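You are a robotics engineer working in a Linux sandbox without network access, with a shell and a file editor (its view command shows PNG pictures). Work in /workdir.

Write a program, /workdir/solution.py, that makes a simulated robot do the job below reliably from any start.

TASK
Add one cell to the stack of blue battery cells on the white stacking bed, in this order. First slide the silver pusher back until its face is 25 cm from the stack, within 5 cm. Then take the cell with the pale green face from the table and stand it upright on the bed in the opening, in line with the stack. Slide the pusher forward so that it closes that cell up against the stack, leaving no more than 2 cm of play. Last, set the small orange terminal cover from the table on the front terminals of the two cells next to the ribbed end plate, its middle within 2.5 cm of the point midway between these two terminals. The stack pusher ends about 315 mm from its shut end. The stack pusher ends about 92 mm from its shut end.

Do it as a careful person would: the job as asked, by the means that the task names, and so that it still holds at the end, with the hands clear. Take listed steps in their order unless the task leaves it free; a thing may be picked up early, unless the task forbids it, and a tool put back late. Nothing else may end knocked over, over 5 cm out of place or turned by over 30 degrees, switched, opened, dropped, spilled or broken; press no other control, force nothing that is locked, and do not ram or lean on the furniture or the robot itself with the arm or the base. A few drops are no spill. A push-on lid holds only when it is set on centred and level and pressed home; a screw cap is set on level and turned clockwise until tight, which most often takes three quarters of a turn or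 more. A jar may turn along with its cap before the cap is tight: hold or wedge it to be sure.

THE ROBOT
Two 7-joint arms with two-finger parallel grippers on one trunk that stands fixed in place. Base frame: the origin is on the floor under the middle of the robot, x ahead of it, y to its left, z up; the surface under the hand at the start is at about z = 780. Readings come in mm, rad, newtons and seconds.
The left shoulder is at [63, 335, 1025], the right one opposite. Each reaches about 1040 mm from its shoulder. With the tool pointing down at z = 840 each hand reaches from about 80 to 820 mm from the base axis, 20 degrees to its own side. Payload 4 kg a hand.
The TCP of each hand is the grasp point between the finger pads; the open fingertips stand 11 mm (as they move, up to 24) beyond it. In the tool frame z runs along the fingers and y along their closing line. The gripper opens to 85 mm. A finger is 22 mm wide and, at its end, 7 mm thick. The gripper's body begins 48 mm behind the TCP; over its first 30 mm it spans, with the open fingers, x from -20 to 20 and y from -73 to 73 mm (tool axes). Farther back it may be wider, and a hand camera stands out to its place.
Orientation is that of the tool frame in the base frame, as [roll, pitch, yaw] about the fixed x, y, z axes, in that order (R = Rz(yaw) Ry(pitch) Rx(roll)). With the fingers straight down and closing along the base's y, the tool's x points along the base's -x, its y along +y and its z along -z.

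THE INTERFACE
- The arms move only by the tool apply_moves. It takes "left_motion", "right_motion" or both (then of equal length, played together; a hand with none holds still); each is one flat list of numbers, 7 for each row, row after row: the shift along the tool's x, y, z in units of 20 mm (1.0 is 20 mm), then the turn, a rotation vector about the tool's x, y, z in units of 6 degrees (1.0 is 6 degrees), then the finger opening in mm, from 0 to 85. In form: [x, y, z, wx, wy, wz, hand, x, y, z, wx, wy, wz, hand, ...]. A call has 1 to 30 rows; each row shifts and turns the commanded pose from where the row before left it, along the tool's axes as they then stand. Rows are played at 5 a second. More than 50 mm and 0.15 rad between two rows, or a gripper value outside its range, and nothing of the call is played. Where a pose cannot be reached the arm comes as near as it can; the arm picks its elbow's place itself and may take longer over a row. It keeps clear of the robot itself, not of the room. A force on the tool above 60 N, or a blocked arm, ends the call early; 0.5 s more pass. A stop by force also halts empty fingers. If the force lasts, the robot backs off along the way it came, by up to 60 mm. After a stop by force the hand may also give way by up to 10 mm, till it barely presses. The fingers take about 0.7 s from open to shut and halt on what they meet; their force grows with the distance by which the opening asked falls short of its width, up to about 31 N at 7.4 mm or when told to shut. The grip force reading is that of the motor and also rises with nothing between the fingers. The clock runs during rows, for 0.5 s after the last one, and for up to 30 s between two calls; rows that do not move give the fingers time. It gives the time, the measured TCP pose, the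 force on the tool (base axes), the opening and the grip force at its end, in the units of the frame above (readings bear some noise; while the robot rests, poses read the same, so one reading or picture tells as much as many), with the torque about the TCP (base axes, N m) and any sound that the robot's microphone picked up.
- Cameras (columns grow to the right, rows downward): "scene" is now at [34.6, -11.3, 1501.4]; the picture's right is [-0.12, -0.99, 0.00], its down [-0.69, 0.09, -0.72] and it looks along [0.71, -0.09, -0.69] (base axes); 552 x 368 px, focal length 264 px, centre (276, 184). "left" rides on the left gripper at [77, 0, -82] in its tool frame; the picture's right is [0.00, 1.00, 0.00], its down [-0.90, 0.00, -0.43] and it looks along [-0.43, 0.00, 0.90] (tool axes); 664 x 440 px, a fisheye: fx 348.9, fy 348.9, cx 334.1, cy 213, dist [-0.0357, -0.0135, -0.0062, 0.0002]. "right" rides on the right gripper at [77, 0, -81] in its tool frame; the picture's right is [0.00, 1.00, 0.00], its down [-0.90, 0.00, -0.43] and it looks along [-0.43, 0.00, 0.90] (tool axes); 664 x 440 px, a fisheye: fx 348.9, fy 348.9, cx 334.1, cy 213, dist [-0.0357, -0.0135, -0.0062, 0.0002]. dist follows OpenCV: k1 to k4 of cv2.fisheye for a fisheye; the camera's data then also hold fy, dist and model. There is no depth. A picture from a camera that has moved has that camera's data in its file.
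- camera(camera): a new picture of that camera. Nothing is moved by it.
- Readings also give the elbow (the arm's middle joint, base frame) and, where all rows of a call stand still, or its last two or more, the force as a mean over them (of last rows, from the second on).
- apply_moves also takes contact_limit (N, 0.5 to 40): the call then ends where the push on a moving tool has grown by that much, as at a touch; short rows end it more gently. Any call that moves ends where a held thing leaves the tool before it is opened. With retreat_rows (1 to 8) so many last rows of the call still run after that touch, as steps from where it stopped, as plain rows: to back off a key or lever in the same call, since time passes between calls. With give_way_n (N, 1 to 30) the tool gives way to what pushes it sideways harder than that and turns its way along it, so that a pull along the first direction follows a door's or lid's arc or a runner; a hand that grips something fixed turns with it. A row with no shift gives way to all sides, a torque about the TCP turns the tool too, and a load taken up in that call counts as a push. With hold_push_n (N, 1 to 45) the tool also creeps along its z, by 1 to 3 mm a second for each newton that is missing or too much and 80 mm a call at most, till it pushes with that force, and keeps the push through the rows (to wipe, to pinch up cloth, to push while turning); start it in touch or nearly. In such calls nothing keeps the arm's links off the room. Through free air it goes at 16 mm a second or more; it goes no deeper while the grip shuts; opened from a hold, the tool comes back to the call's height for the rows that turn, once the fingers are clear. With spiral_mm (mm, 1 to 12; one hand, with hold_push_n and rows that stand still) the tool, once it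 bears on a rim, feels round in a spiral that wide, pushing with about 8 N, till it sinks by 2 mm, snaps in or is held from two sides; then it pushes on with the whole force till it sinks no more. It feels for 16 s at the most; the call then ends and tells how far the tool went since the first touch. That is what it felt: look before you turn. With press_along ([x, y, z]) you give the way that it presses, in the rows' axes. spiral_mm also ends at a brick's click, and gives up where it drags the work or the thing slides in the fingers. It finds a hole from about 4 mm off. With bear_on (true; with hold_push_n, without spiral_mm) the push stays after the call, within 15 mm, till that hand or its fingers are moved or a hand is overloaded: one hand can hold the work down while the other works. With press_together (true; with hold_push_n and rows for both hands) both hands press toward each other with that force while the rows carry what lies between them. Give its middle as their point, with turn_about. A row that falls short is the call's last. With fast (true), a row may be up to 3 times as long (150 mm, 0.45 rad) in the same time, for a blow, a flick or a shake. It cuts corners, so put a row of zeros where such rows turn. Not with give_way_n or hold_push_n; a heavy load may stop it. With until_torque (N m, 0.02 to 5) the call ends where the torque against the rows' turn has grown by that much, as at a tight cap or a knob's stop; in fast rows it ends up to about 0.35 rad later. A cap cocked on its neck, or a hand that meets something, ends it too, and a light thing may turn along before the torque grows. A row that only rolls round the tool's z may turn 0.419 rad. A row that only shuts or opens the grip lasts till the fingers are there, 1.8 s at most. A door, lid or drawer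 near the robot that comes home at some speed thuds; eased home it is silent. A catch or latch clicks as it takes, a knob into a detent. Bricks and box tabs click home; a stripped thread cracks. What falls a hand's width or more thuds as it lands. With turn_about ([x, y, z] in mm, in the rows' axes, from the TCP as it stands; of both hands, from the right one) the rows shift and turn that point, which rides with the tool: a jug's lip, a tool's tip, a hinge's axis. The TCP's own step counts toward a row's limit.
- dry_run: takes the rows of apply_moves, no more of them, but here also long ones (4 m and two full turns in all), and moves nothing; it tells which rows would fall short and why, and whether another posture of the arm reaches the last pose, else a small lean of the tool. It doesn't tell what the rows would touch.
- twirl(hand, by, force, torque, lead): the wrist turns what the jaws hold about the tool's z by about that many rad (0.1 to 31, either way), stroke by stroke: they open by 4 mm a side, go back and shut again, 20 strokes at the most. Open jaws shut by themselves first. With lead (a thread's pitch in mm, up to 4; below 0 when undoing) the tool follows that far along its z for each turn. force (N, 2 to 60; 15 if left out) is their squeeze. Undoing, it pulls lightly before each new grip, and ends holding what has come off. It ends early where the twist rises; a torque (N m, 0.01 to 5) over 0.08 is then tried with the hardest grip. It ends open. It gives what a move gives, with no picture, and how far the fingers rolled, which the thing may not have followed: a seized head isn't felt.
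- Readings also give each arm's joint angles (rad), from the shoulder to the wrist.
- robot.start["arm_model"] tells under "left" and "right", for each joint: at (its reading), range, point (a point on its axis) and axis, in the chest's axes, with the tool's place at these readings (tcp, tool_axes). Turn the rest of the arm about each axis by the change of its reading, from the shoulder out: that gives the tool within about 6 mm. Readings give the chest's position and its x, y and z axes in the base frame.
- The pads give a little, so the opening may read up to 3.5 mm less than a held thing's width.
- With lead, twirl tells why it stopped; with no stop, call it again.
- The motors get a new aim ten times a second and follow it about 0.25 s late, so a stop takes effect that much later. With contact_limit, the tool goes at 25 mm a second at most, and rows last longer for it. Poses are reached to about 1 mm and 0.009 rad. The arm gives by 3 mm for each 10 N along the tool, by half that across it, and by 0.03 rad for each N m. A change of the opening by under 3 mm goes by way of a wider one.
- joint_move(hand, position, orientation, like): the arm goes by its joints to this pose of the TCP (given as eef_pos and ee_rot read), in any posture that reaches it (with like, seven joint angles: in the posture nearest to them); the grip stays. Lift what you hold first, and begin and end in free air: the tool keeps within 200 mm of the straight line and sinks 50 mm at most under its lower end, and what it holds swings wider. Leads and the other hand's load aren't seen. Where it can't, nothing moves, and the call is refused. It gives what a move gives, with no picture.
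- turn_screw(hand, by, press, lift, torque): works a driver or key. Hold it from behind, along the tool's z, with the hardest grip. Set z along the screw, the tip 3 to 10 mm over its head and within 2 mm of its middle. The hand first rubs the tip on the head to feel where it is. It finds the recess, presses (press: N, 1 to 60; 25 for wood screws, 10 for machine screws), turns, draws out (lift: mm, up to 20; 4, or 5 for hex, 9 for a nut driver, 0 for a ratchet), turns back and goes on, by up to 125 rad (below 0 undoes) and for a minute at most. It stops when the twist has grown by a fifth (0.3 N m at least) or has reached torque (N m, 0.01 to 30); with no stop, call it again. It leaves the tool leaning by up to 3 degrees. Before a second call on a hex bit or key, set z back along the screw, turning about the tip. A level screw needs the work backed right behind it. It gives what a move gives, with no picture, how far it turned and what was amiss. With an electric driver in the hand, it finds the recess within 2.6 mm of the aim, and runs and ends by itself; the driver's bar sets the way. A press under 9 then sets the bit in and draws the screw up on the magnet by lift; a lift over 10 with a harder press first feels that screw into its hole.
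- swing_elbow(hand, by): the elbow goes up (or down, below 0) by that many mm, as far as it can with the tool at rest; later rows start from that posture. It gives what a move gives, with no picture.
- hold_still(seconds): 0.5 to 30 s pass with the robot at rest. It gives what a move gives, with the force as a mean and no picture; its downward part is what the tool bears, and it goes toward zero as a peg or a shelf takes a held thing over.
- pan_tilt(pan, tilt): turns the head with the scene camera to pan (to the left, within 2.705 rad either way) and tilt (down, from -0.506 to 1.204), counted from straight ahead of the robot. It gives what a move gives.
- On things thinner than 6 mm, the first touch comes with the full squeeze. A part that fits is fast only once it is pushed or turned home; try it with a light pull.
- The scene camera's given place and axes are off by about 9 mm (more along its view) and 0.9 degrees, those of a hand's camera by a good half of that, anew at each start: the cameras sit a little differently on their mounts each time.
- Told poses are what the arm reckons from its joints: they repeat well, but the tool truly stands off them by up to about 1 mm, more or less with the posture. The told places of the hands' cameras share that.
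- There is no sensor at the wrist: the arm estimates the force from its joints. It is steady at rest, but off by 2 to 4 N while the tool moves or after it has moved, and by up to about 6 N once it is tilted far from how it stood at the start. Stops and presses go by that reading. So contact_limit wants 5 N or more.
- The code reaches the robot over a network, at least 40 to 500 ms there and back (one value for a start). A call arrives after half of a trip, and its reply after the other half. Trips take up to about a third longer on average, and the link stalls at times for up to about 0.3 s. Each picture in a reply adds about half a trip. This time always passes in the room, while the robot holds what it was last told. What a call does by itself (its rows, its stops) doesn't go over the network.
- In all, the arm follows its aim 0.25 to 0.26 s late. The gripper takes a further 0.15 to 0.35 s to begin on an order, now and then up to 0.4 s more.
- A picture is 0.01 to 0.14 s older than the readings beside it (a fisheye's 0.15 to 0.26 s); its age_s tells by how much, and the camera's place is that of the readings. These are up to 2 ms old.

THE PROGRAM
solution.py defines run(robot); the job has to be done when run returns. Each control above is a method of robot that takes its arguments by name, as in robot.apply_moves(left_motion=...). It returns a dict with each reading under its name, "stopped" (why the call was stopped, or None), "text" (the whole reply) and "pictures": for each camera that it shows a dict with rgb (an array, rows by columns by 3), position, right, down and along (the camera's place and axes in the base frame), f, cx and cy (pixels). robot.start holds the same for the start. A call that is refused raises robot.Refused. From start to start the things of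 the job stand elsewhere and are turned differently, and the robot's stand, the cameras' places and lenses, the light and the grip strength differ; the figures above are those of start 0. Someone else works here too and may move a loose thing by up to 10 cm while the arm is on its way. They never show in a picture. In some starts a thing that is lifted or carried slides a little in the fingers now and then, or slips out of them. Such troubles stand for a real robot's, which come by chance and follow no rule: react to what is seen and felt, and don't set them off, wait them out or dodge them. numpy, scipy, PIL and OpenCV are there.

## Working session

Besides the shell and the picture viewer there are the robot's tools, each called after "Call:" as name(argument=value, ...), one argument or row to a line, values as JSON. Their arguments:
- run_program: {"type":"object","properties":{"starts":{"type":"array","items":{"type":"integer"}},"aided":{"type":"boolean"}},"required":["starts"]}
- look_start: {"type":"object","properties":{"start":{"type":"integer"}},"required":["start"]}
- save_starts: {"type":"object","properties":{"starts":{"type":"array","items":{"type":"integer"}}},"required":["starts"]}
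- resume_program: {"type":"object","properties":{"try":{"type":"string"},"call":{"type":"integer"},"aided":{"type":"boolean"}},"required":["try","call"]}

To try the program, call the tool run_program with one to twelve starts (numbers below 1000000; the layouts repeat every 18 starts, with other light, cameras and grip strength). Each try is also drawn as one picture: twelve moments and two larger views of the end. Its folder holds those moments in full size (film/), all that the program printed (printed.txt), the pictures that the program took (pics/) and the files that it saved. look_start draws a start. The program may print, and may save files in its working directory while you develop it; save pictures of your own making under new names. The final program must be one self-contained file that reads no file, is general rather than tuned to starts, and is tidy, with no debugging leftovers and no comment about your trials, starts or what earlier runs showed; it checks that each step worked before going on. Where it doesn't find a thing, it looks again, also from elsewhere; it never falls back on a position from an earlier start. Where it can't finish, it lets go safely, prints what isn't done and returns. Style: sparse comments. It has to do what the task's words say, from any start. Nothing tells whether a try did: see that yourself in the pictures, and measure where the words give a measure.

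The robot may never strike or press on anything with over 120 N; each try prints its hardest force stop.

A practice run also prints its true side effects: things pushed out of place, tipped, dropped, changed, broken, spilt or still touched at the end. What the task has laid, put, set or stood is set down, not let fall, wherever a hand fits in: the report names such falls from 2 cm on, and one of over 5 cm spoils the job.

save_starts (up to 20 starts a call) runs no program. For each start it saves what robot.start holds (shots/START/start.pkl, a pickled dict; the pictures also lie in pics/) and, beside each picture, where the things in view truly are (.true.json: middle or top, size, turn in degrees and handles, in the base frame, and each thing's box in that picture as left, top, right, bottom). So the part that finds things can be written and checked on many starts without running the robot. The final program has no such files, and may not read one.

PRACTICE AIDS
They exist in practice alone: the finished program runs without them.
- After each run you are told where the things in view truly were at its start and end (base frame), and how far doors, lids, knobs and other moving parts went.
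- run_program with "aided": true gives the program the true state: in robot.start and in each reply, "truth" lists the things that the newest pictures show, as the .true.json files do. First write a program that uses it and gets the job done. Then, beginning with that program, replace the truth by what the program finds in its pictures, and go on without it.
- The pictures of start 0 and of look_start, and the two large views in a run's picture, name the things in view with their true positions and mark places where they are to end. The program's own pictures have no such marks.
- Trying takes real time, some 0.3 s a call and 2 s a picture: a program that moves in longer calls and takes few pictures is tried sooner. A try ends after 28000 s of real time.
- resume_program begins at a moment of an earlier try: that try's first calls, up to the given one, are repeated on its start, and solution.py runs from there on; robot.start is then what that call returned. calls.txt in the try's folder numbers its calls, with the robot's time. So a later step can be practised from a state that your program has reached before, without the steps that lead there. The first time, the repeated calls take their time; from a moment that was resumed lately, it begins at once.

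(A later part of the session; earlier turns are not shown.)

Call:
run_program(
  starts=[1,5,8,16],
  aided=true,
)

```text
start 1: the program ran to its end; ended at 59 s after 30 calls; force stops 0; side effects: none; picture: runs/008_start1/film.png
truly, at the start (base frame, mm): stack pusher middle [738.0, 131.0, 899.0], slid to -80.0 (shut 90.0, open -500.0); green-faced battery cell middle [353.0, 149.0, 827.0], turned -37.0 degrees; stacking bed middle [891.0, 357.0, 872.0], turned -90.0 degrees; terminal cover middle [355.0, -131.0, 786.0], turned 2.0 degrees; first two front terminals top [776.0, -171.0, 973.0], turned -90.0 degrees; bolt middle [383.0, -300.0, 789.0], turned -90.0 degrees; busbar middle [375.0, 463.0, 787.0], turned -87.0 degrees; busbar middle [423.0, 463.0, 787.0], turned -91.0 degrees; busbar middle [375.0, 519.0, 787.0], turned -93.0 degrees; busbar middle [423.0, 519.0, 787.0], turned -94.0 degrees; busbar tray middle [400.0, 520.0, 790.0], turned -90.0 degrees
truly, at the end (base frame, mm): stack pusher middle [738.0, 131.0, 899.0], slid to -80.0 (shut 90.0, open -500.0); green-faced battery cell middle [353.0, 149.0, 827.0], turned -37.0 degrees; stacking bed middle [891.0, 357.0, 872.0], turned -90.0 degrees; terminal cover middle [355.0, -131.0, 786.0], turned 2.0 degrees; first two front terminals top [776.0, -171.0, 973.0], turned -90.0 degrees; busbar middle [423.0, 463.0, 787.0], turned -91.0 degrees; busbar middle [375.0, 463.0, 787.0], turned -87.0 degrees; busbar middle [423.0, 519.0, 787.0], turned -94.0 degrees; busbar middle [375.0, 519.0, 787.0], turned -93.0 degrees; busbar tray middle [400.0, 520.0, 790.0], turned -90.0 degrees; busbar middle [423.0, 575.0, 787.0], turned -89.0 degrees; busbar middle [375.0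, 575.0, 787.0], turned -94.0 degrees; height gauge block middle [410.0, 680.0, 825.0], turned -85.0 degrees; bolt middle [383.0, -300.0, 789.0], turned -90.0 degrees; mica board middle [265.0, 590.0, 781.0], turned -88.0 degrees
truly, parts that move: stack pusher slides from 90 (shut) to -500 (open) mm: -80 at the start, -80 to -80 on the way, -80 at the end; hold-down clamp slides from 0 (shut) to 10 (open) mm: -0 at the start, -0 to -0 on the way, -0 at the end
0.  1136.5] off [0.4 0.  0.2] F [0.7 0.5 0.3] w 85.3 [ 0.4  0.8  0.1  0.5  0.1  1.5 -0.3] 
   truth [('stack pus', [738.0, 131.0, 899.0], -80.0, None, None), ('green-fac', [353.0, 149.0, 827.0], None, -37.0, 0), ('terminal ', [355.0, -131.0, 786.0], None, 2.0, 0)]
   . right 43.2 [ 617.3 -130.2 1090. ] off [ 0.5 -0.2 -0.2] F [-1.8  1.5  0.5] w 85.3 [ 0.8  0.3  0.2  2.2 -0.9 -0.8  0.4] 
[ 617. -130. 1090.] True
   . right 44.0 [ 617.4 -129.9 1089.9] off [ 0.6  0.1 -0.3] F [-1.9  1.4  0.3] w 85.3 [ 0.8  0.3  0.2  2.2 -0.9 -0.8  0.4] 
   truth [('stack pus', [738.0, 131.0, 899.0], -80.0, None, None), ('green-fac', [353.0, 149.0, 827.0], None, -37.0, 0), ('terminal ', [355.0, -131.0, 786.0], None, 2.0, 0)]
   . right 49.7 [ 690.8   19.4 1105.9] off [ 0.6 -0.6  0.6] F [-0.4  1.5  1.1] w 85.3 [ 0.7  0.6 -0.   1.2  0.7  0.9 -1. ] 
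[ 690.   20. 1105.] True
   . right 50.4 [ 690.6   19.8 1105.4] off [ 0.4 -0.2  0.1] F [-0.5  1.3  1.2] w 85.3 [ 0.7  0.6 -0.   1.2  0.7  0.9 -1. ] 
   truth [('stack pus', [738.0, 131.0, 899.0], -80.0, None, None), ('green-fac', [353.0, 149.0, 827.0], None, -37.0, 0), ('terminal ', [355.0, -131.0, 786.0], None, 2.0, 0)]
   . right 52.0 [ 690.3   90.1 1105.2] off [ 0.1  0.1 -0.1] F [-0.1  0.9  0.5] w 85.3 [ 0.8  0.7  0.   0.9  0.6  1.  -1. ] 
[ 690.   90. 1105.] True
   . right 52.7 [ 690.2   90.  1105.5] off [-0.   0.   0.2] F [-0.3  0.8  0.8] w 85.3 [ 0.8  0.7  0.   0.9  0.6  1.  -1. ] 
   truth [('stack pus', [738.0, 131.0, 899.0], -80.0, None, None), ('green-fac', [353.0, 149.0, 827.0], None, -37.0, 0), ('terminal ', [355.0, -131.0, 786.0], None, 2.0, 0)]
   . right 55.5 [ 338.1   27.2 1227.1] off [-0.8  0.4  0.3] F [-0.4  1.6  0.5] w 85.3 [ 1.   0.  -0.2  1.5  0.5  1.3 -0.9] 
[ 339.   27. 1227.] True
   . right 56.2 [ 339.1   26.4 1226.6] off [ 0.2 -0.4 -0.2] F [-0.5  0.8  0.4] w 85.3 [ 1.   0.  -0.2  1.5  0.5  1.3 -0.9] 
   truth [('stack pus', [738.0, 131.0, 899.0], -80.0, None, None), ('green-fac', [353.0, 149.0, 827.0], None, -37.0, 0), ('terminal ', [355.0, -131.0, 786.0], None, 2.0, 0)]
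   . right 58.6 [ 331.3 -150.4 1188.8] off [-0.1 -0.4  0. ] F [-0.7  1.1  1.6] w 85.3 [ 0.5 -0.3 -0.3  1.7  0.3  1.3 -0.9] 
[ 331. -150. 1189.] True
   . right 59.3 [ 331.4 -150.2 1188.5] off [-0.  -0.2 -0.3] F [-0.8  1.   1.6] w 85.3 [ 0.5 -0.3 -0.3  1.7  0.3  1.3 -0.9] 
   truth [('stack pus', [738.0, 131.0, 899.0], -80.0, None, None), ('green-fac', [353.0, 149.0, 827.0], None, -37.0, 0), ('terminal ', [355.0, -131.0, 786.0], None, 2.0, 0)]

start 5: the program ran to its end; ended at 66 s after 31 calls; force stops 0; side effects: none; picture: runs/008_start5/film.png
truly, at the start (base frame, mm): stack pusher middle [738.0, 31.0, 899.0], slid to -80.0 (shut 90.0, open -500.0); green-faced battery cell middle [348.0, 60.0, 827.0], turned -40.0 degrees; stacking bed middle [891.0, 257.0, 872.0], turned -90.0 degrees; terminal cover middle [372.0, -265.0, 786.0], turned 136.0 degrees; first two front terminals top [776.0, -271.0, 973.0], turned -90.0 degrees; busbar middle [423.0, 363.0, 787.0], turned -91.0 degrees; busbar middle [375.0, 363.0, 787.0], turned -87.0 degrees; bolt middle [345.0, -400.0, 789.0], turned -90.0 degrees; busbar middle [423.0, 419.0, 787.0], turned -94.0 degrees
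truly, at the end (base frame, mm): stack pusher middle [738.0, 31.0, 899.0], slid to -80.0 (shut 90.0, open -500.0); green-faced battery cell middle [348.0, 60.0, 827.0], turned -40.0 degrees; stacking bed middle [891.0, 257.0, 872.0], turned -90.0 degrees; terminal cover middle [372.0, -265.0, 786.0], turned 136.0 degrees; first two front terminals top [776.0, -271.0, 973.0], turned -90.0 degrees; height gauge block middle [410.0, 580.0, 825.0], turned -85.0 degrees; busbar middle [423.0, 419.0, 787.0], turned -94.0 degrees; busbar middle [375.0, 419.0, 787.0], turned -93.0 degrees; busbar tray middle [400.0, 420.0, 790.0], turned -90.0 degrees; busbar middle [423.0, 475.0, 787.0], turned -89.0 degrees; busbar middle [375.0, 475.0, 787.0], turned -94.0 degrees; busbar middle [423.0, 363.0, 787.0], turned -91.0 degrees; busbar middle [375.0, 363.0, 787.0], turned -87.0 degrees; mica board middle [265.0, 490.0, 781.0], turned -88.0 degrees
truly, parts that move: stack pusher slides from 90 (shut) to -500 (open) mm: -80 at the start, -80 to -80 on the way, -80 at the end; hold-down clamp slides from 0 (shut) to 10 (open) mm: -0 at the start, -0 to -0 on the way, -0 at the end
 1136.2] off [ 0.1 -0.3 -0.1] F [-0.8 -0.3  1. ] w 85.3 [ 0.1  0.7 -0.1  0.7  0.1  1.3 -0.2] 
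   truth [('stack pus', [738.0, 31.0, 899.0], -80.0, None, None), ('green-fac', [348.0, 60.0, 827.0], None, -40.0, 0), ('terminal ', [372.0, -265.0, 786.0], None, 136.0, 0)]
   . right 50.5 [ 616.5 -230.4 1090.2] off [-0.3 -0.4  0. ] F [-1.9 -2.2  2.4] w 85.3 [ 0.2  0.3 -0.1  2.3 -0.5 -0.8  0.3] 
[ 617. -230. 1090.] True
   . right 51.3 [ 616.6 -230.2 1090.5] off [-0.2 -0.2  0.3] F [-1.7 -2.3  2.4] w 85.3 [ 0.2  0.3 -0.1  2.3 -0.5 -0.8  0.3] 
   truth [('stack pus', [738.0, 31.0, 899.0], -80.0, None, None), ('green-fac', [348.0, 60.0, 827.0], None, -40.0, 0), ('terminal ', [372.0, -265.0, 786.0], None, 136.0, 0)]
   . right 56.6 [ 690.5  -79.3 1104.9] off [ 0.3  0.7 -0.4] F [-2.  -0.2  1.4] w 85.3 [ 0.5  0.4 -0.   1.4  0.6  0.7 -0.9] 
[ 690.  -80. 1105.] True
   . right 57.4 [ 690.6  -79.9 1105.8] off [0.4 0.1 0.5] F [-2.2 -0.7  1.3] w 85.3 [ 0.5  0.4 -0.   1.4  0.6  0.7 -0.9] 
   truth [('stack pus', [738.0, 31.0, 899.0], -80.0, None, None), ('green-fac', [348.0, 60.0, 827.0], None, -40.0, 0), ('terminal ', [372.0, -265.0, 786.0], None, 136.0, 0)]
   . right 58.8 [ 690.3   -9.7 1104.6] off [ 0.1  0.3 -0.7] F [-1.1 -0.6  0.8] w 85.3 [ 0.7  0.5 -0.   1.2  0.7  0.8 -1. ] 
[ 690.  -10. 1105.] True
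   . right 59.6 [ 690.2  -10.  1105. ] off [-0.   0.  -0.3] F [-0.9 -0.7  0.8] w 85.3 [ 0.7  0.5 -0.   1.3  0.7  0.8 -1. ] 
   truth [('stack pus', [738.0, 31.0, 899.0], -80.0, None, None), ('green-fac', [348.0, 60.0, 827.0], None, -40.0, 0), ('terminal ', [372.0, -265.0, 786.0], None, 136.0, 0)]
   . right 62.0 [ 338.4   26.4 1227.3] off [-0.5 -0.4  0.5] F [-2.  -1.8  0.6] w 85.3 [ 1.   0.  -0.3  1.5  0.5  1.3 -0.9] 
[ 339.   27. 1227.] True
   . right 62.7 [ 338.9   26.6 1227. ] off [ 0.  -0.2  0.2] F [-1.7 -1.4 -0.4] w 85.3 [ 1.   0.  -0.3  1.5  0.5  1.3 -0.9] 
   truth [('stack pus', [738.0, 31.0, 899.0], -80.0, None, None), ('green-fac', [348.0, 60.0, 827.0], None, -40.0, 0), ('terminal ', [372.0, -265.0, 786.0], None, 136.0, 0)]
   . right 65.1 [ 331.4 -150.5 1188.9] off [-0.  -0.5  0.1] F [-0.4 -1.1  0.1] w 85.3 [ 0.5 -0.3 -0.3  1.7  0.3  1.3 -0.9] 
[ 331. -150. 1189.] True
   . right 65.9 [ 331.5 -150.3 1189.1] off [ 0.1 -0.3  0.3] F [ 0.1 -1.2  0.4] w 85.3 [ 0.5 -0.3 -0.3  1.7  0.3  1.3 -0.9] 
   truth [('stack pus', [738.0, 31.0, 899.0], -80.0, None, None), ('green-fac', [348.0, 60.0, 827.0], None, -40.0, 0), ('terminal ', [372.0, -265.0, 786.0], None, 136.0, 0)]

start 8: the program ran to its end; ended at 64 s after 30 calls; force stops 0; side effects: none; picture: runs/008_start8/film.png
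truly, at the start (base frame, mm): stack pusher middle [738.0, 81.0, 899.0], slid to -80.0 (shut 90.0, open -500.0); green-faced battery cell middle [341.0, 91.0, 827.0], turned 164.0 degrees; stacking bed middle [891.0, 307.0, 872.0], turned -90.0 degrees; terminal cover middle [342.0, -201.0, 786.0], turned 23.0 degrees; first two front terminals top [776.0, -221.0, 973.0], turned -90.0 degrees; bolt middle [372.0, -350.0, 789.0], turned -90.0 degrees; busbar middle [423.0, 413.0, 787.0], turned -91.0 degrees; busbar middle [375.0, 413.0, 787.0], turned -87.0 degrees
truly, at the end (base frame, mm): stack pusher middle [738.0, 81.0, 899.0], slid to -80.0 (shut 90.0, open -500.0); green-faced battery cell middle [341.0, 91.0, 827.0], turned 164.0 degrees; stacking bed middle [891.0, 307.0, 872.0], turned -90.0 degrees; terminal cover middle [342.0, -201.0, 786.0], turned 23.0 degrees; first two front terminals top [776.0, -221.0, 973.0], turned -90.0 degrees; busbar middle [423.0, 413.0, 787.0], turned -91.0 degrees; busbar middle [375.0, 413.0, 787.0], turned -87.0 degrees; busbar middle [423.0, 469.0, 787.0], turned -94.0 degrees; busbar middle [375.0, 469.0, 787.0], turned -93.0 degrees; busbar tray middle [400.0, 470.0, 790.0], turned -90.0 degrees; busbar middle [423.0, 525.0, 787.0], turned -89.0 degrees; busbar middle [375.0, 525.0, 787.0], turned -94.0 degrees; height gauge block middle [410.0, 630.0, 825.0], turned -85.0 degrees; mica board middle [265.0, 540.0, 781.0], turned -88.0 degrees; bolt middle [372.0, -350.0, 789.0], turned -90.0 degrees
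truly, parts that move: stack pusher slides from 90 (shut) to -500 (open) mm: -80 at the start, -80 to -80 on the way, -80 at the end; hold-down clamp slides from 0 (shut) to 10 (open) mm: -0 at the start, -0 to -0 on the way, -0 at the end
-179.9 1136.3] off [0.4 0.1 0. ] F [ 1.  -0.3 -0.6] w 85.1 [ 0.3  0.7  0.   0.6  0.1  1.4 -0.3] 
   truth [('stack pus', [738.0, 81.0, 899.0], -80.0, None, None), ('green-fac', [341.0, 91.0, 827.0], None, 164.0, 0), ('terminal ', [342.0, -201.0, 786.0], None, 23.0, 0)]
   . right 45.8 [ 616.7 -180.  1089.9] off [-0.1  0.  -0.3] F [ 1.6 -0.8  0. ] w 85.1 [ 0.4  0.3 -0.1  2.3 -0.7 -0.9  0.4] 
[ 617. -180. 1090.] True
   . right 46.7 [ 616.9 -179.9 1089.8] off [ 0.1  0.1 -0.4] F [ 1.6 -0.3  0. ] w 85.1 [ 0.4  0.3 -0.1  2.3 -0.7 -0.9  0.4] 
   truth [('stack pus', [738.0, 81.0, 899.0], -80.0, None, None), ('green-fac', [341.0, 91.0, 827.0], None, 164.0, 0), ('terminal ', [342.0, -201.0, 786.0], None, 23.0, 0)]
   . right 52.8 [ 690.   -30.  1105.6] off [-0.2  0.   0.3] F [ 0.6 -1.9 -0.7] w 85.1 [ 0.6  0.5 -0.   1.3  0.7  0.8 -1. ] 
[ 690.  -30. 1105.] True
   . right 53.7 [ 689.9  -29.9 1105.3] off [-0.3  0.1  0. ] F [ 1.  -0.9 -0.6] w 85.1 [ 0.6  0.5 -0.   1.3  0.7  0.8 -1. ] 
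   truth [('stack pus', [738.0, 81.0, 899.0], -80.0, None, None), ('green-fac', [341.0, 91.0, 827.0], None, 164.0, 0), ('terminal ', [342.0, -201.0, 786.0], None, 23.0, 0)]
   . right 55.5 [ 690.1   40.7 1105.4] off [-0.1  0.7  0.1] F [-0.4 -3.4 -1.3] w 85.1 [ 0.7  0.6 -0.   1.1  0.7  0.9 -1. ] 
[ 690.   40. 1105.] True
   . right 56.5 [ 690.    40.3 1105.1] off [-0.2  0.3 -0.2] F [ 0.  -2.5 -0.7] w 85.1 [ 0.7  0.6 -0.   1.1  0.7  0.9 -1. ] 
   truth [('stack pus', [738.0, 81.0, 899.0], -80.0, None, None), ('green-fac', [341.0, 91.0, 827.0], None, 164.0, 0), ('terminal ', [342.0, -201.0, 786.0], None, 23.0, 0)]
   . right 59.4 [ 338.8   27.3 1227. ] off [-0.1  0.5  0.2] F [ 1.6 -1.3 -1.6] w 85.1 [ 1.   0.  -0.3  1.4  0.5  1.3 -0.9] 
[ 339.   27. 1227.] True
   . right 60.3 [ 339.1   27.1 1226.7] off [ 0.2  0.3 -0.1] F [ 0.4 -2.3 -2. ] w 85.1 [ 1.   0.  -0.3  1.4  0.5  1.3 -0.9] 
   truth [('stack pus', [738.0, 81.0, 899.0], -80.0, None, None), ('green-fac', [341.0, 91.0, 827.0], None, 164.0, 0), ('terminal ', [342.0, -201.0, 786.0], None, 23.0, 0)]
   . right 63.0 [ 331.4 -150.6 1189.2] off [-0.  -0.6  0.4] F [ 1.1 -1.5 -0.4] w 85.1 [ 0.5 -0.3 -0.3  1.7  0.3  1.3 -0.9] 
[ 331. -150. 1189.] True
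   . right 64.0 [ 331.6 -150.2 1189.1] off [ 0.2 -0.2  0.3] F [ 1.5 -0.8 -1.1] w 85.1 [ 0.5 -0.3 -0.3  1.7  0.3  1.3 -0.9] 
   truth [('stack pus', [738.0, 81.0, 899.0], -80.0, None, None), ('green-fac', [341.0, 91.0, 827.0], None, 164.0, 0), ('terminal ', [342.0, -201.0, 786.0], None, 23.0, 0)]

start 16: the program ran to its end; ended at 51 s after 29 calls; force stops 0; side effects: none; picture: runs/008_start16/film.png
truly, at the start (base frame, mm): stack pusher middle [788.0, 131.0, 899.0], slid to -80.0 (shut 90.0, open -500.0); green-faced battery cell middle [514.0, 150.0, 827.0], turned -90.0 degrees; stacking bed middle [941.0, 357.0, 872.0], turned -90.0 degrees; terminal cover middle [499.0, -134.0, 786.0], turned -75.0 degrees; first two front terminals top [826.0, -171.0, 973.0], turned -90.0 degrees; bolt middle [514.0, -300.0, 789.0], turned -90.0 degrees
truly, at the end (base frame, mm): stack pusher middle [788.0, 131.0, 899.0], slid to -80.0 (shut 90.0, open -500.0); green-faced battery cell middle [514.0, 150.0, 827.0], turned -90.0 degrees; stacking bed middle [941.0, 357.0, 872.0], turned -90.0 degrees; terminal cover middle [499.0, -134.0, 786.0], turned -75.0 degrees; first two front terminals top [826.0, -171.0, 973.0], turned -90.0 degrees; busbar middle [425.0, 463.0, 787.0], turned -87.0 degrees; busbar middle [473.0, 463.0, 787.0], turned -91.0 degrees; busbar middle [425.0, 519.0, 787.0], turned -93.0 degrees; busbar tray middle [450.0, 520.0, 790.0], turned -90.0 degrees; busbar middle [473.0, 519.0, 787.0], turned -94.0 degrees; busbar middle [425.0, 575.0, 787.0], turned -94.0 degrees; busbar middle [473.0, 575.0, 787.0], turned -89.0 degrees; mica board middle [315.0, 590.0, 781.0], turned -88.0 degrees; height gauge block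 middle [460.0, 680.0, 825.0], turned -85.0 degrees
truly, parts that move: stack pusher slides from 90 (shut) to -500 (open) mm: -80 at the start, -80 to -80 on the way, -80 at the end; hold-down clamp slides from 0 (shut) to 10 (open) mm: -0 at the start, -0 to -0 on the way, -0 at the end
 [ 0.4  0.1 -0.1] F [-0.3 -1.7 -1.4] w 85.0 [-0.4  1.  -0.9  0.7  0.   1.   0.9] 
   truth [('stack pus', [788.0, 131.0, 899.0], -80.0, None, None), ('green-fac', [514.0, 150.0, 827.0], None, -90.0, 0), ('terminal ', [499.0, -134.0, 786.0], None, -75.0, 0)]
   . right 34.9 [ 666.5 -130.4 1090. ] off [-0.3 -0.4 -0.2] F [ 0.8 -1.4 -2.1] w 85.0 [ 1.1  0.5  0.7  2.1 -0.6 -0.6  0.1] 
[ 667. -130. 1090.] True
   . right 35.7 [ 666.7 -130.1 1089.8] off [-0.1 -0.1 -0.4] F [ 1.5 -1.3 -1.7] w 85.0 [ 1.1  0.5  0.7  2.1 -0.6 -0.6  0.1] 
   truth [('stack pus', [788.0, 131.0, 899.0], -80.0, None, None), ('green-fac', [514.0, 150.0, 827.0], None, -90.0, 0), ('terminal ', [499.0, -134.0, 786.0], None, -75.0, 0)]
   . right 40.8 [ 740.    19.2 1104.8] off [-0.2 -0.8 -0.5] F [ 0.8 -0.3 -1.5] w 85.0 [ 0.6  0.7  0.   1.   0.6  0.9 -0.9] 
[ 740.   20. 1105.] True
   . right 41.6 [ 740.1   19.8 1105.5] off [-0.1 -0.2  0.2] F [ 0.9 -1.  -0.7] w 85.0 [ 0.6  0.7  0.   1.   0.6  0.9 -0.9] 
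   truth [('stack pus', [788.0, 131.0, 899.0], -80.0, None, None), ('green-fac', [514.0, 150.0, 827.0], None, -90.0, 0), ('terminal ', [499.0, -134.0, 786.0], None, -75.0, 0)]
   . right 43.4 [ 739.9   90.4 1105.1] off [-0.3  0.4 -0.2] F [ 0.9 -1.1 -1.3] w 85.0 [ 0.8  0.8  0.1  0.7  0.5  1.  -0.9] 
[ 740.   90. 1105.] True
   . right 44.1 [ 740.    90.  1105.4] off [-0.2  0.   0.1] F [ 0.9 -1.3 -2. ] w 85.0 [ 0.8  0.8  0.1  0.7  0.5  1.  -0.9] 
   truth [('stack pus', [788.0, 131.0, 899.0], -80.0, None, None), ('green-fac', [514.0, 150.0, 827.0], None, -90.0, 0), ('terminal ', [499.0, -134.0, 786.0], None, -75.0, 0)]
   . right 47.3 [ 338.4   26.9 1227.1] off [-0.5  0.1  0.3] F [ 1.3 -1.  -0.8] w 85.0 [ 1.1  0.  -0.2  1.5  0.5  1.3 -0.9] 
[ 339.   27. 1227.] True
   . right 48.0 [ 338.7   27.  1226.9] off [-0.2  0.2  0.1] F [ 1.4 -0.8 -0.7] w 85.0 [ 1.1  0.  -0.2  1.5  0.5  1.3 -0.9] 
   truth [('stack pus', [788.0, 131.0, 899.0], -80.0, None, None), ('green-fac', [514.0, 150.0, 827.0], None, -90.0, 0), ('terminal ', [499.0, -134.0, 786.0], None, -75.0, 0)]
   . right 50.4 [ 331.3 -150.3 1189.1] off [-0.1 -0.3  0.3] F [ 1.8 -0.1 -0.8] w 85.0 [ 0.5 -0.3 -0.3  1.7  0.3  1.3 -0.9] 
[ 331. -150. 1189.] True
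   . right 51.1 [ 331.6 -150.  1189.1] off [0.2 0.  0.3] F [ 1.9 -0.9 -0.4] w 85.0 [ 0.5 -0.3 -0.3  1.7  0.3  1.3 -0.9] 
   truth [('stack pus', [788.0, 131.0, 899.0], -80.0, None, None), ('green-fac', [514.0, 150.0, 827.0], None, -90.0, 0), ('terminal ', [499.0, -134.0, 786.0], None, -75.0, 0)]
```

```bash
cd /workdir && ls && ls dev runs && cat dev/p0_head.py dev/p1_arm.py
```

```text
dev
pics
runs
shots
solution.py
start0
tab.py
dev:
cam.py
e1.py
e2.py
e3.py
e4.py
e5.py
kin.py
lib0.py
mont.py
mount0.npy
p0_head.py
p1_arm.py
p2_vis.py
t1.py
t2.py
t3.py
t4.py
t5.py
t6.py
t7.py
t8.py
vis.py

runs:
002_start0
003_start0
004_start0
005_start0
006_start0
007_start0
008_start1
008_start16
008_start5
008_start8
"""Adds a cell to the battery stack: pusher back, cell in, pusher forward, terminal cover on.

Lengths are in mm, angles in degrees. The left hand works the pusher; the right hand looks and carries.
"""
import cv2
import numpy as np
from scipy.optimize import least_squares
from scipy.spatial.transform import Rotation as Rot

UP = np.array([0.0, 0.0, 1.0])
TABLE = 780.0

CELL_LENGTH, CELL_WIDTH, CELL_HEIGHT = 300.0, 26.0, 95.0
TERMINAL_OUT, TERMINAL_RISE = 125.0, 4.0
PITCH = 27.0
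COVER_LENGTH, COVER_WIDTH, COVER_HEIGHT = 47.0, 26.0, 12.0

CAMERA_IN_TOOL = np.array([77.0, 0.0, -81.5])
CAMERA_LEAN = 25.5


class Failed(Exception):
    pass


def axes(yaw):
    """Rows: level direction of the yaw, its left, up."""
    return Rot.from_euler("z", yaw, degrees=True).as_matrix().T


def bearing(v):
    return np.degrees(np.arctan2(v[1], v[0]))


def wrap(angle, period=360.0):
    return (angle + period / 2) % period - period / 2


def leaning(heading, lean):
    """Tool axes: fingers leaning from straight down toward the heading, camera on top."""
    return Rot.from_euler("yz", [-lean, heading], degrees=True).as_matrix() @ np.diag([1.0, -1.0, -1.0])


def viewing(target, heading, slant, distance):
    """Tool pose whose camera faces the target from that far, slanted from the vertical."""
    R = leaning(heading, slant + CAMERA_LEAN)
    return np.asarray(target) - distance * leaning(heading, slant)[:, 2] - R @ CAMERA_IN_TOOL, R


# ---------------------------------------------------------------- arms

def spin(axis, angle):
    x, y, z = axis
    K = np.array([[0, -z, y], [z, 0, -x], [-y, x, 0]])
    return np.eye(3) + np.sin(angle) * K + (1 - np.cos(angle)) * K @ K


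class Kinematics:
    def __init__(self, start, name):
        model, chest = start["arm_model"][name], np.array(start["chest position"], float)
        self.at = np.array(model["at"])
        self.low, self.high = np.array(model["range"]).T
        self.points = np.array(model["point"]) + chest
        self.axes = np.array(model["axis"]) / np.linalg.norm(model["axis"], axis=1)[:, None]
        self.tcp = np.array(model["tcp"]) + chest
        self.tool = Rot.from_matrix(np.array(model["tool_axes"]).T).as_matrix()
        self.outward = np.sign(self.points[1, 1])

    def forward(self, q):
        R, t = np.eye(3), np.zeros(3)
        points, spins = np.empty((7, 3)), np.empty((7, 3))
        for i in range(7):
            points[i], spins[i] = R @ self.points[i] + t, R @ self.axes[i]
            R = R @ spin(self.axes[i], q[i] - self.at[i])
            t = points[i] - R @ self.points[i]
        return R @ self.tcp + t, R @ self.tool, points, spins

    def solve(self, p, R, q, rounds=50):
        """Joint angles near q that reach the pose with the elbow high, or None."""
        q = np.array(q, float)
        for k in range(rounds):
            tcp, tool, points, spins = self.forward(q)
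            miss = np.r_[(p - tcp) / 300, Rot.from_matrix(R @ tool.T).as_rotvec()]
            J = np.vstack([np.cross(spins, tcp - points).T / 300, spins.T])
            inverse = J.T @ np.linalg.inv(J @ J.T + 1e-3 * np.eye(6))
            pull = np.zeros(7)
            if k < rounds - 8:
                pull[:3] = np.cross(spins[:3], points[3] - points[:3]) @ [0, 0.3 * self.outward, 1] / 1500
                pull += 0.5 * (np.maximum(self.low + 0.4 - q, 0) - np.maximum(q - self.high + 0.4, 0))
            dq = inverse @ (miss - J @ pull) + pull
            q = np.clip(q + dq * min(1, 0.4 / (np.abs(dq).max() + 1e-9)), self.low, self.high)
        return q if np.linalg.norm(miss) < 0.005 else None

    def margin(self, q):
        return min((q - self.low).min(), (self.high - q).min())

    def postures(self, p, R):
        """Postures that reach the pose, the most comfortable first."""
        seeds = [[0.4, 0.5, 0, 1.4, roll, 1.1, turn] for roll in (-1.2, 0, 1.2) for turn in (-1.8, 0, 1.8)]
        found = []
        for q in (self.solve(p, R, seed) for seed in seeds):
            if q is not None and all(np.abs(q - other).max() > 0.5 for other in found):
                found.append(q)
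        return sorted(found, key=lambda q: 0.1 * abs(q[4]) + 0.1 * (q[5] < 0) - min(self.margin(q), 0.35)
                      - self.forward(q)[2][3, 2] / 1000)


class Hand:
    """One arm. p and R are its measured pose, aim its commanded one."""

    def __init__(self, robot, name):
        self.robot, self.name = robot, name
        self.arm = Kinematics(robot.start, name)
        self.mount = np.zeros(6)
        self.read(robot.start)
        self.aim = self.p, self.R
        self.opening = min(85.0, self.width)

    def read(self, reply):
        self.p = np.array(reply[self.name + "_eef_pos"], float)
        self.R = Rot.from_euler("xyz", reply[self.name + "_ee_rot"]).as_matrix()
        self.q = np.array(reply[self.name + "_joint angles"], float)
        self.force = np.array(reply[self.name + "_ft_force"], float)
        self.width = reply[self.name + "_grip_width"]
        self.stopped = reply["stopped"]
        if self.stopped:
            self.aim = self.p, self.R
        print("   .", self.name, reply["clock"], self.p, "off", (self.p - getattr(self, "aim", [self.p])[0]).round(1), "F", self.force, "w", self.width, self.q.round(1), self.stopped or "")  # DEV

    def rows(self, poses, step, turn):
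        p, R = self.aim
        for goal, Q in poses:
            w = Rot.from_matrix(R.T @ Q).as_rotvec()
            n = int(np.ceil(max(np.linalg.norm(goal - p) / step, np.degrees(np.linalg.norm(w)) / turn, 1)))
            shift, roll = (goal - p) / n, Rot.from_rotvec(w / n).as_matrix()
            for _ in range(n):
                row = [*(R.T @ shift / 20), *(np.degrees(w / n) / 6), self.opening]
                p, R = p + shift, R @ roll
                yield [float(v) for v in row], (p, R)

    def move(self, *poses, step=40.0, turn=7.0, **options):
        """Straight lines through the poses; tells whether they were played to the end."""
        rows = list(self.rows(poses, step, turn))
        for i in range(0, len(rows), 30):
            part = rows[i:i + 30]
            self.aim = part[-1][1]
            self.read(self.robot.apply_moves(**{self.name + "_motion": sum((r for r, _ in part), [])}, **options))
            if self.stopped:
                return False
        return True

    def shift(self, by, **options):
        return self.move((self.aim[0] + by, self.aim[1]), **options)

    def rest(self, rows=3):
        return self.move(*[self.aim] * rows)

    def grip(self, opening):
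        self.opening = opening
        self.rest()

    def near(self, p, R, within=3.0):
        return np.linalg.norm(self.p - p) < within and Rot.from_matrix(self.R.T @ R).magnitude() < within / 150

    def travel(self, p, R):
        """Through free air to a pose, in a comfortable posture; tells whether it got there."""
        for q in self.arm.postures(p, R):
            try:
                reply = self.robot.joint_move(hand=self.name, position=p.tolist(), like=q.tolist(),
                                              orientation=Rot.from_matrix(R).as_euler("xyz").tolist())
            except self.robot.Refused as why:
                print("   refused", why, q.round(1))  # DEV
                continue
            self.aim = p, R
            self.read(reply)
            if self.near(p, R, 5.0):
                return True
            self.aim = self.p, self.R
        return False

    def look(self):
        self.rest(1)
        reply = self.robot.camera(camera=self.name)
        print("   truth", [(t["name"][:9], t.get("centre"), t.get("now"), t.get("yaw"), t.get("tilt")) for t in reply.get("truth", []) if t["name"][:7] in ("green-f", "stack p", "termina") and "button" not in t["name"]])  # DEV
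        return View(reply["pictures"][self.name], self.mount)
```

```bash
cd /workdir && cat dev/p2_vis.py dev/e5.py dev/cam.py dev/mont.py dev/t5.py
```

```text
# ---------------------------------------------------------------- pictures

class View:
    """A fisheye picture; mount corrects its camera's pose (shift and turn, in the camera's axes)."""

    def __init__(self, pic, mount):
        self.pic, self.rgb = pic, pic["rgb"]
        told = np.array([pic["right"], pic["down"], pic["along"]], float)
        self.p = np.array(pic["position"], float) + mount[:3] @ told
        self.R = Rot.from_rotvec(mount[3:], degrees=True).as_matrix() @ told
        self.f, self.c, self.k = np.array([pic["f"], pic["fy"]]), np.array([pic["cx"], pic["cy"]]), pic["dist"]

    def bend(self, t):
        return 1 + t ** 2 * (self.k[0] + t ** 2 * (self.k[1] + t ** 2 * (self.k[2] + t ** 2 * self.k[3])))

    def project(self, points):
        v = (np.asarray(points, float) - self.p) @ self.R.T
        r = np.hypot(v[..., :1], v[..., 1:2]) + 1e-9
        t = np.minimum(np.arctan2(r, v[..., 2:]), 1.3)
        return v[..., :2] * t * self.bend(t) / r * self.f + self.c

    def ray(self, pixels):
        m = (np.asarray(pixels, float) - self.c) / self.f
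        t = r = np.hypot(m[..., :1], m[..., 1:]) + 1e-9
        for _ in range(10):
            t = r / self.bend(t)
        return np.concatenate([m * np.sin(t) / r, np.cos(t)], -1) @ self.R

    def at_height(self, pixels, z):
        d = self.ray(pixels)
        return self.p + d * (z - self.p[2]) / np.minimum(d[..., 2:], -1e-3)

    def flatten(self, grid):
        pixels = self.project(grid).astype(np.float32)
        return cv2.remap(self.rgb, pixels[..., 0], pixels[..., 1], cv2.INTER_LINEAR).astype(np.float32)


def patch(centre, frame, along, across, step=1.0):
    """Grid of points round the centre; its rows follow frame[0], its columns frame[1]."""
    i, j = np.arange(-along, along + step / 2, step), np.arange(-across, across + step / 2, step)
    return np.asarray(centre, float) + i[:, None, None] * frame[0] + j[None, :, None] * frame[1]


def correlate(image, pattern, noise=3.0):
    pattern, size = pattern - pattern.mean(), pattern.shape[::-1]
    spread = np.maximum(cv2.blur(image * image, size) - cv2.blur(image, size) ** 2, 0)
    return cv2.filter2D(image, -1, pattern / pattern.std() / pattern.size) / np.sqrt(spread + noise ** 2)


def find_terminals(view, grid, least=0.8):
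    """Terminals (a white dot on a plain, dark-edged pad) lying along a 1 mm grid's rows, the clearest first."""
    grey = view.flatten(grid).mean(2)
    u, v = np.mgrid[-12:13, -6:7]
    dot = correlate(grey, np.clip((4.3 - np.hypot(u, v)) / 2, 0, 1).astype(np.float32))
    ends = cv2.erode(cv2.blur(grey, (11, 1)), np.ones((9, 1)))
    sides = cv2.erode(cv2.blur(grey, (1, 21)), np.ones((1, 5)))
    rim = np.max([np.roll(ends, 20, 0), np.roll(ends, -20, 0), np.roll(sides, 10, 1), np.roll(sides, -10, 1)], 0)
    score = dot * np.clip(8 * (1 - rim / (cv2.GaussianBlur(grey, (0, 0), 1) + 1)), 0, 1)
    peaks = (score > least) & (score == cv2.dilate(score, np.ones((31, 19))))
    found = []
    for i, j in sorted(np.argwhere(peaks[1:-1, 1:-1]) + 1, key=lambda at: -score[tuple(at)]):
        point = grid[i, j].copy()
        for (a, b, c), way in ((dot[i - 1:i + 2, j], grid[1, 0]), (dot[i, j - 1:j + 2], grid[0, 1])):
            point += (way - grid[0, 0]) * np.clip((c - a) / (2 * (2 * b - a - c) + 1e-9), -1, 1)
        found.append(point)
    return np.reshape(found, (-1, 3))


def run(robot):
    left, right = Hand(robot, "left"), Hand(robot, "right")
    left.travel(np.array([400, 430, 1170.]), leaning(0, 25))
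    T = {t['name']: t for t in robot.start['truth']}
    S = np.array(T['stacking bed']['centre']) + [9, -487, 101.]
    right.travel(*viewing([800, -150, 973.], 0, 25, 360)); right.look()
    for off, hd, sl, d in [((-25, 0, 0), 0, 25, 300), ((-25, 0, 0), 50, 30, 300), ((-70, 0, 0), -50, 30, 310), ((-110, 0, 0), 0, 0, 270), ((-90, 0, 0), 0, 50, 330)]:
        p, R = viewing(S + off, hd, sl, d)
        print(p.round(), right.travel(p, R)); right.look()
    for y in (150, 220):
        p, R = viewing(S + [-125, y, 0], 0, 20, 260)
        print(p.round(), right.travel(p, R)); right.look()
    for tgt, hd, sl, d in [([430, 60, 875.], 20, 10, 470), ([400, -150, 800.], 0, 5, 500)]:
        p, R = viewing(tgt, hd, sl, d)
        print(p.round(), right.travel(p, R)); right.look()
import json, numpy as np, cv2
from PIL import Image, ImageDraw

def load(path):
    d=json.load(open(path[:-4]+'.json'))
    d={k:(np.array(v) if isinstance(v,list) else v) for k,v in d.items()}
    d['rgb']=np.array(Image.open(path).convert('RGB'))
    return d

class View:
    def __init__(s,pic):
        s.rgb=pic['rgb']; s.p=np.array(pic['position'],float)
        s.R=np.array([pic['right'],pic['down'],pic['along']],float)
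        s.f=np.array([pic['f'],pic.get('fy',pic['f'])]); s.c=np.array([pic['cx'],pic['cy']])
        s.k=pic['dist'] if pic.get('model')=='fisheye' else None
    def project(s,P):
        v=(np.asarray(P,float)-s.p)@s.R.T
        if s.k is None: return v[...,:2]/v[...,2:]*s.f+s.c
        r=np.hypot(v[...,0],v[...,1])+1e-9; t=np.arctan2(r,v[...,2]); k=s.k;t2=t*t
        td=t*(1+t2*(k[0]+t2*(k[1]+t2*(k[2]+t2*k[3]))))
        return v[...,:2]*(td/r)[...,None]*s.f+s.c
    def ray(s,uv):
        m=(np.asarray(uv,float)-s.c)/s.f
        if s.k is None: v=np.concatenate([m,np.ones(m.shape[:-1]+(1,))],-1)
        else:
            td=np.hypot(m[...,0],m[...,1])+1e-9;t=td.copy();k=s.k
            for _ in range(12):
                t2=t*t;t=td/(1+t2*(k[0]+t2*(k[1]+t2*(k[2]+t2*k[3]))))
            v=np.concatenate([m*(np.sin(t)/td)[...,None],np.cos(t)[...,None]],-1)
        v=v@s.R
        return v/np.linalg.norm(v,axis=-1,keepdims=True)
    def on(s,uv,z,ax=2):
        d=s.ray(uv); return s.p+d*((z-s.p[ax])/d[...,ax])[...,None]
def tri(obs):
    A=np.zeros((3,3));b=np.zeros(3)
    for v,uv in obs:
        d=v.ray(np.array(uv,float));M=np.eye(3)-np.outer(d,d);A+=M;b+=M@v.p
    P=np.linalg.solve(A,b)
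    return P.round(1),[np.round(v.project(P)-uv,1).tolist() for v,uv in obs]
def ortho(v,o,a,b,na,nb):
    j,i=np.meshgrid(np.arange(na),np.arange(nb))
    P=np.array(o,float)+j[...,None]*np.array(a,float)+i[...,None]*np.array(b,float)
    uv=v.project(P).astype(np.float32)
    return cv2.remap(v.rgb,uv[...,0],uv[...,1],cv2.INTER_CUBIC)
def plane(v,ax,val,ra,rb,res=0.4,gamma=0.7):
    """rectified view on plane axis=val, with mm ticks. ax=2: cols -y, rows -x; ax=1: cols x, rows -z; ax=0: cols -y rows -z"""
    na=int(abs(ra[1]-ra[0])/res);nb=int(abs(rb[1]-rb[0])/res)
    ia,ib={2:(1,0),1:(0,2),0:(1,2)}[ax]
    o=np.zeros(3);o[ax]=val;o[ia]=ra[0];o[ib]=rb[0]
    a=np.zeros(3);a[ia]=res*np.sign(ra[1]-ra[0]);b=np.zeros(3);b[ib]=res*np.sign(rb[1]-rb[0])
    im=ortho(v,o,a,b,na,nb); im=(255*(im/255.)**gamma).astype(np.uint8)
    I=Image.fromarray(im);D=ImageDraw.Draw(I)
    for t in range(int(np.ceil(min(ra)/20))*20,int(max(ra))+1,20):
        x=abs(t-ra[0])/res;D.text((x+2,0),str(t),fill=(255,255,0))
        for u in range(int(np.ceil(min(rb)/20))*20,int(max(rb))+1,20):
            y=abs(u-rb[0])/res;D.line((x-2,y,x+2,y),fill=(255,0,0));D.line((x,y-2,x,y+2),fill=(255,0,0))
    for u in range(int(np.ceil(min(rb)/20))*20,int(max(rb))+1,20):
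        D.text((0,abs(u-rb[0])/res),str(u),fill=(255,255,0))
    return I
def tile(ims,cols,out):
    w=max(i.width for i in ims);h=max(i.height for i in ims)
    W=Image.new('RGB',(w*cols,h*((len(ims)+cols-1)//cols)))
    for k,i in enumerate(ims): W.paste(i,(w*(k%cols),h*(k//cols)))
    W.save(out)
import sys
from PIL import Image
out, cols, scale, *fs = sys.argv[1:]
cols=int(cols); scale=float(scale)
ims=[Image.open(f).convert('RGB') for f in fs]
w=int(max(i.width for i in ims)*scale); h=int(max(i.height for i in ims)*scale)
W=Image.new('RGB',(w*cols,h*((len(ims)+cols-1)//cols)))
for k,i in enumerate(ims): W.paste(i.resize((int(i.width*scale),int(i.height*scale)),Image.LANCZOS),(w*(k%cols),h*(k//cols)))
W.save(out)
from cam import load,tile,plane
from vis import *
np.set_printoptions(precision=2,suppress=True,linewidth=200)
P='../runs/003_start0/pics/'
names='006_right 008_right 011_right 013_right 015_right 018_right 020_right 023_right 029_left 032_left 034_left'.split()
pics={n:load(P+n+'.png') for n in names}
g=level_grid([900,-150,970],0,220,250)
T=np.array([[x,y,970 if y>-230 else 974] for x in (775,1025) for y in (-126,-153,-180,-207,-235)],float)
M={}
for h in('right','left'):
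    obs=[]
    for n in names:
        if h not in n: continue
        v=View(pics[n]);f=find_terminals(v,g,0.8)
        print(n,' '.join('(%.0f %.0f %.2f)'%(p[0],p[1],s) for p,s in sorted(f,key=lambda x:-x[1])[:13]))
        for row in (775,1025):
            r=sorted([p for p,s in f if abs(p[0]-row)<18 and -275<p[1]<-100],key=lambda p:-p[1])
            for p in r:
                k=int(round((r[0][1]-p[1])/28.5))
                if r[0][1]>-146 and k<5: obs.append((n,(row==1025)*5+k,v.project(p)))
    def res(x):
        Vs={n:View(pics[n],x[:6]*[1,1,1,.01,.01,.01]) for n in names}
        X=x[6:].reshape(-1,3)
        return np.r_[np.concatenate([(Vs[n].project(X[k])-uv)/0.7 for n,k,uv in obs]),x[:3]/3,x[3:6]/0.6,(X-T).ravel()/50]
    r=least_squares(res,np.r_[np.zeros(6),T.ravel()],loss='soft_l1')
    C=np.linalg.inv(r.jac.T@r.jac)
    print(h,r.x[:6],np.sqrt(np.diag(C))[:9],'rms px',0.7*np.sqrt(np.mean(r.fun[:2*len(obs)]**2)));print(r.x[6:].reshape(-1,3).T)
    M[h]=r.x[:6]*[1,1,1,.01,.01,.01]
np.save('mount0.npy',np.array([M['left'],M['right']]))
V={n:View(pics[n],M[n[4:]]) for n in names}
tile([plane(V['023_right'],0,765,(130,-140),(1000,860),0.35,0.5),plane(V['034_left'],2,950,(130,-40),(840,720),0.3,0.5),plane(V['006_right'],2,950,(130,-40),(840,720),0.3,0.5),plane(V['015_right'],2,950,(130,-40),(840,720),0.3,0.5),plane(V['018_right'],1,10,(720,900),(1000,860),0.3,0.5),plane(V['020_right'],1,10,(720,900),(1000,860),0.3,0.5)],2,'../pics/a.png')
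```

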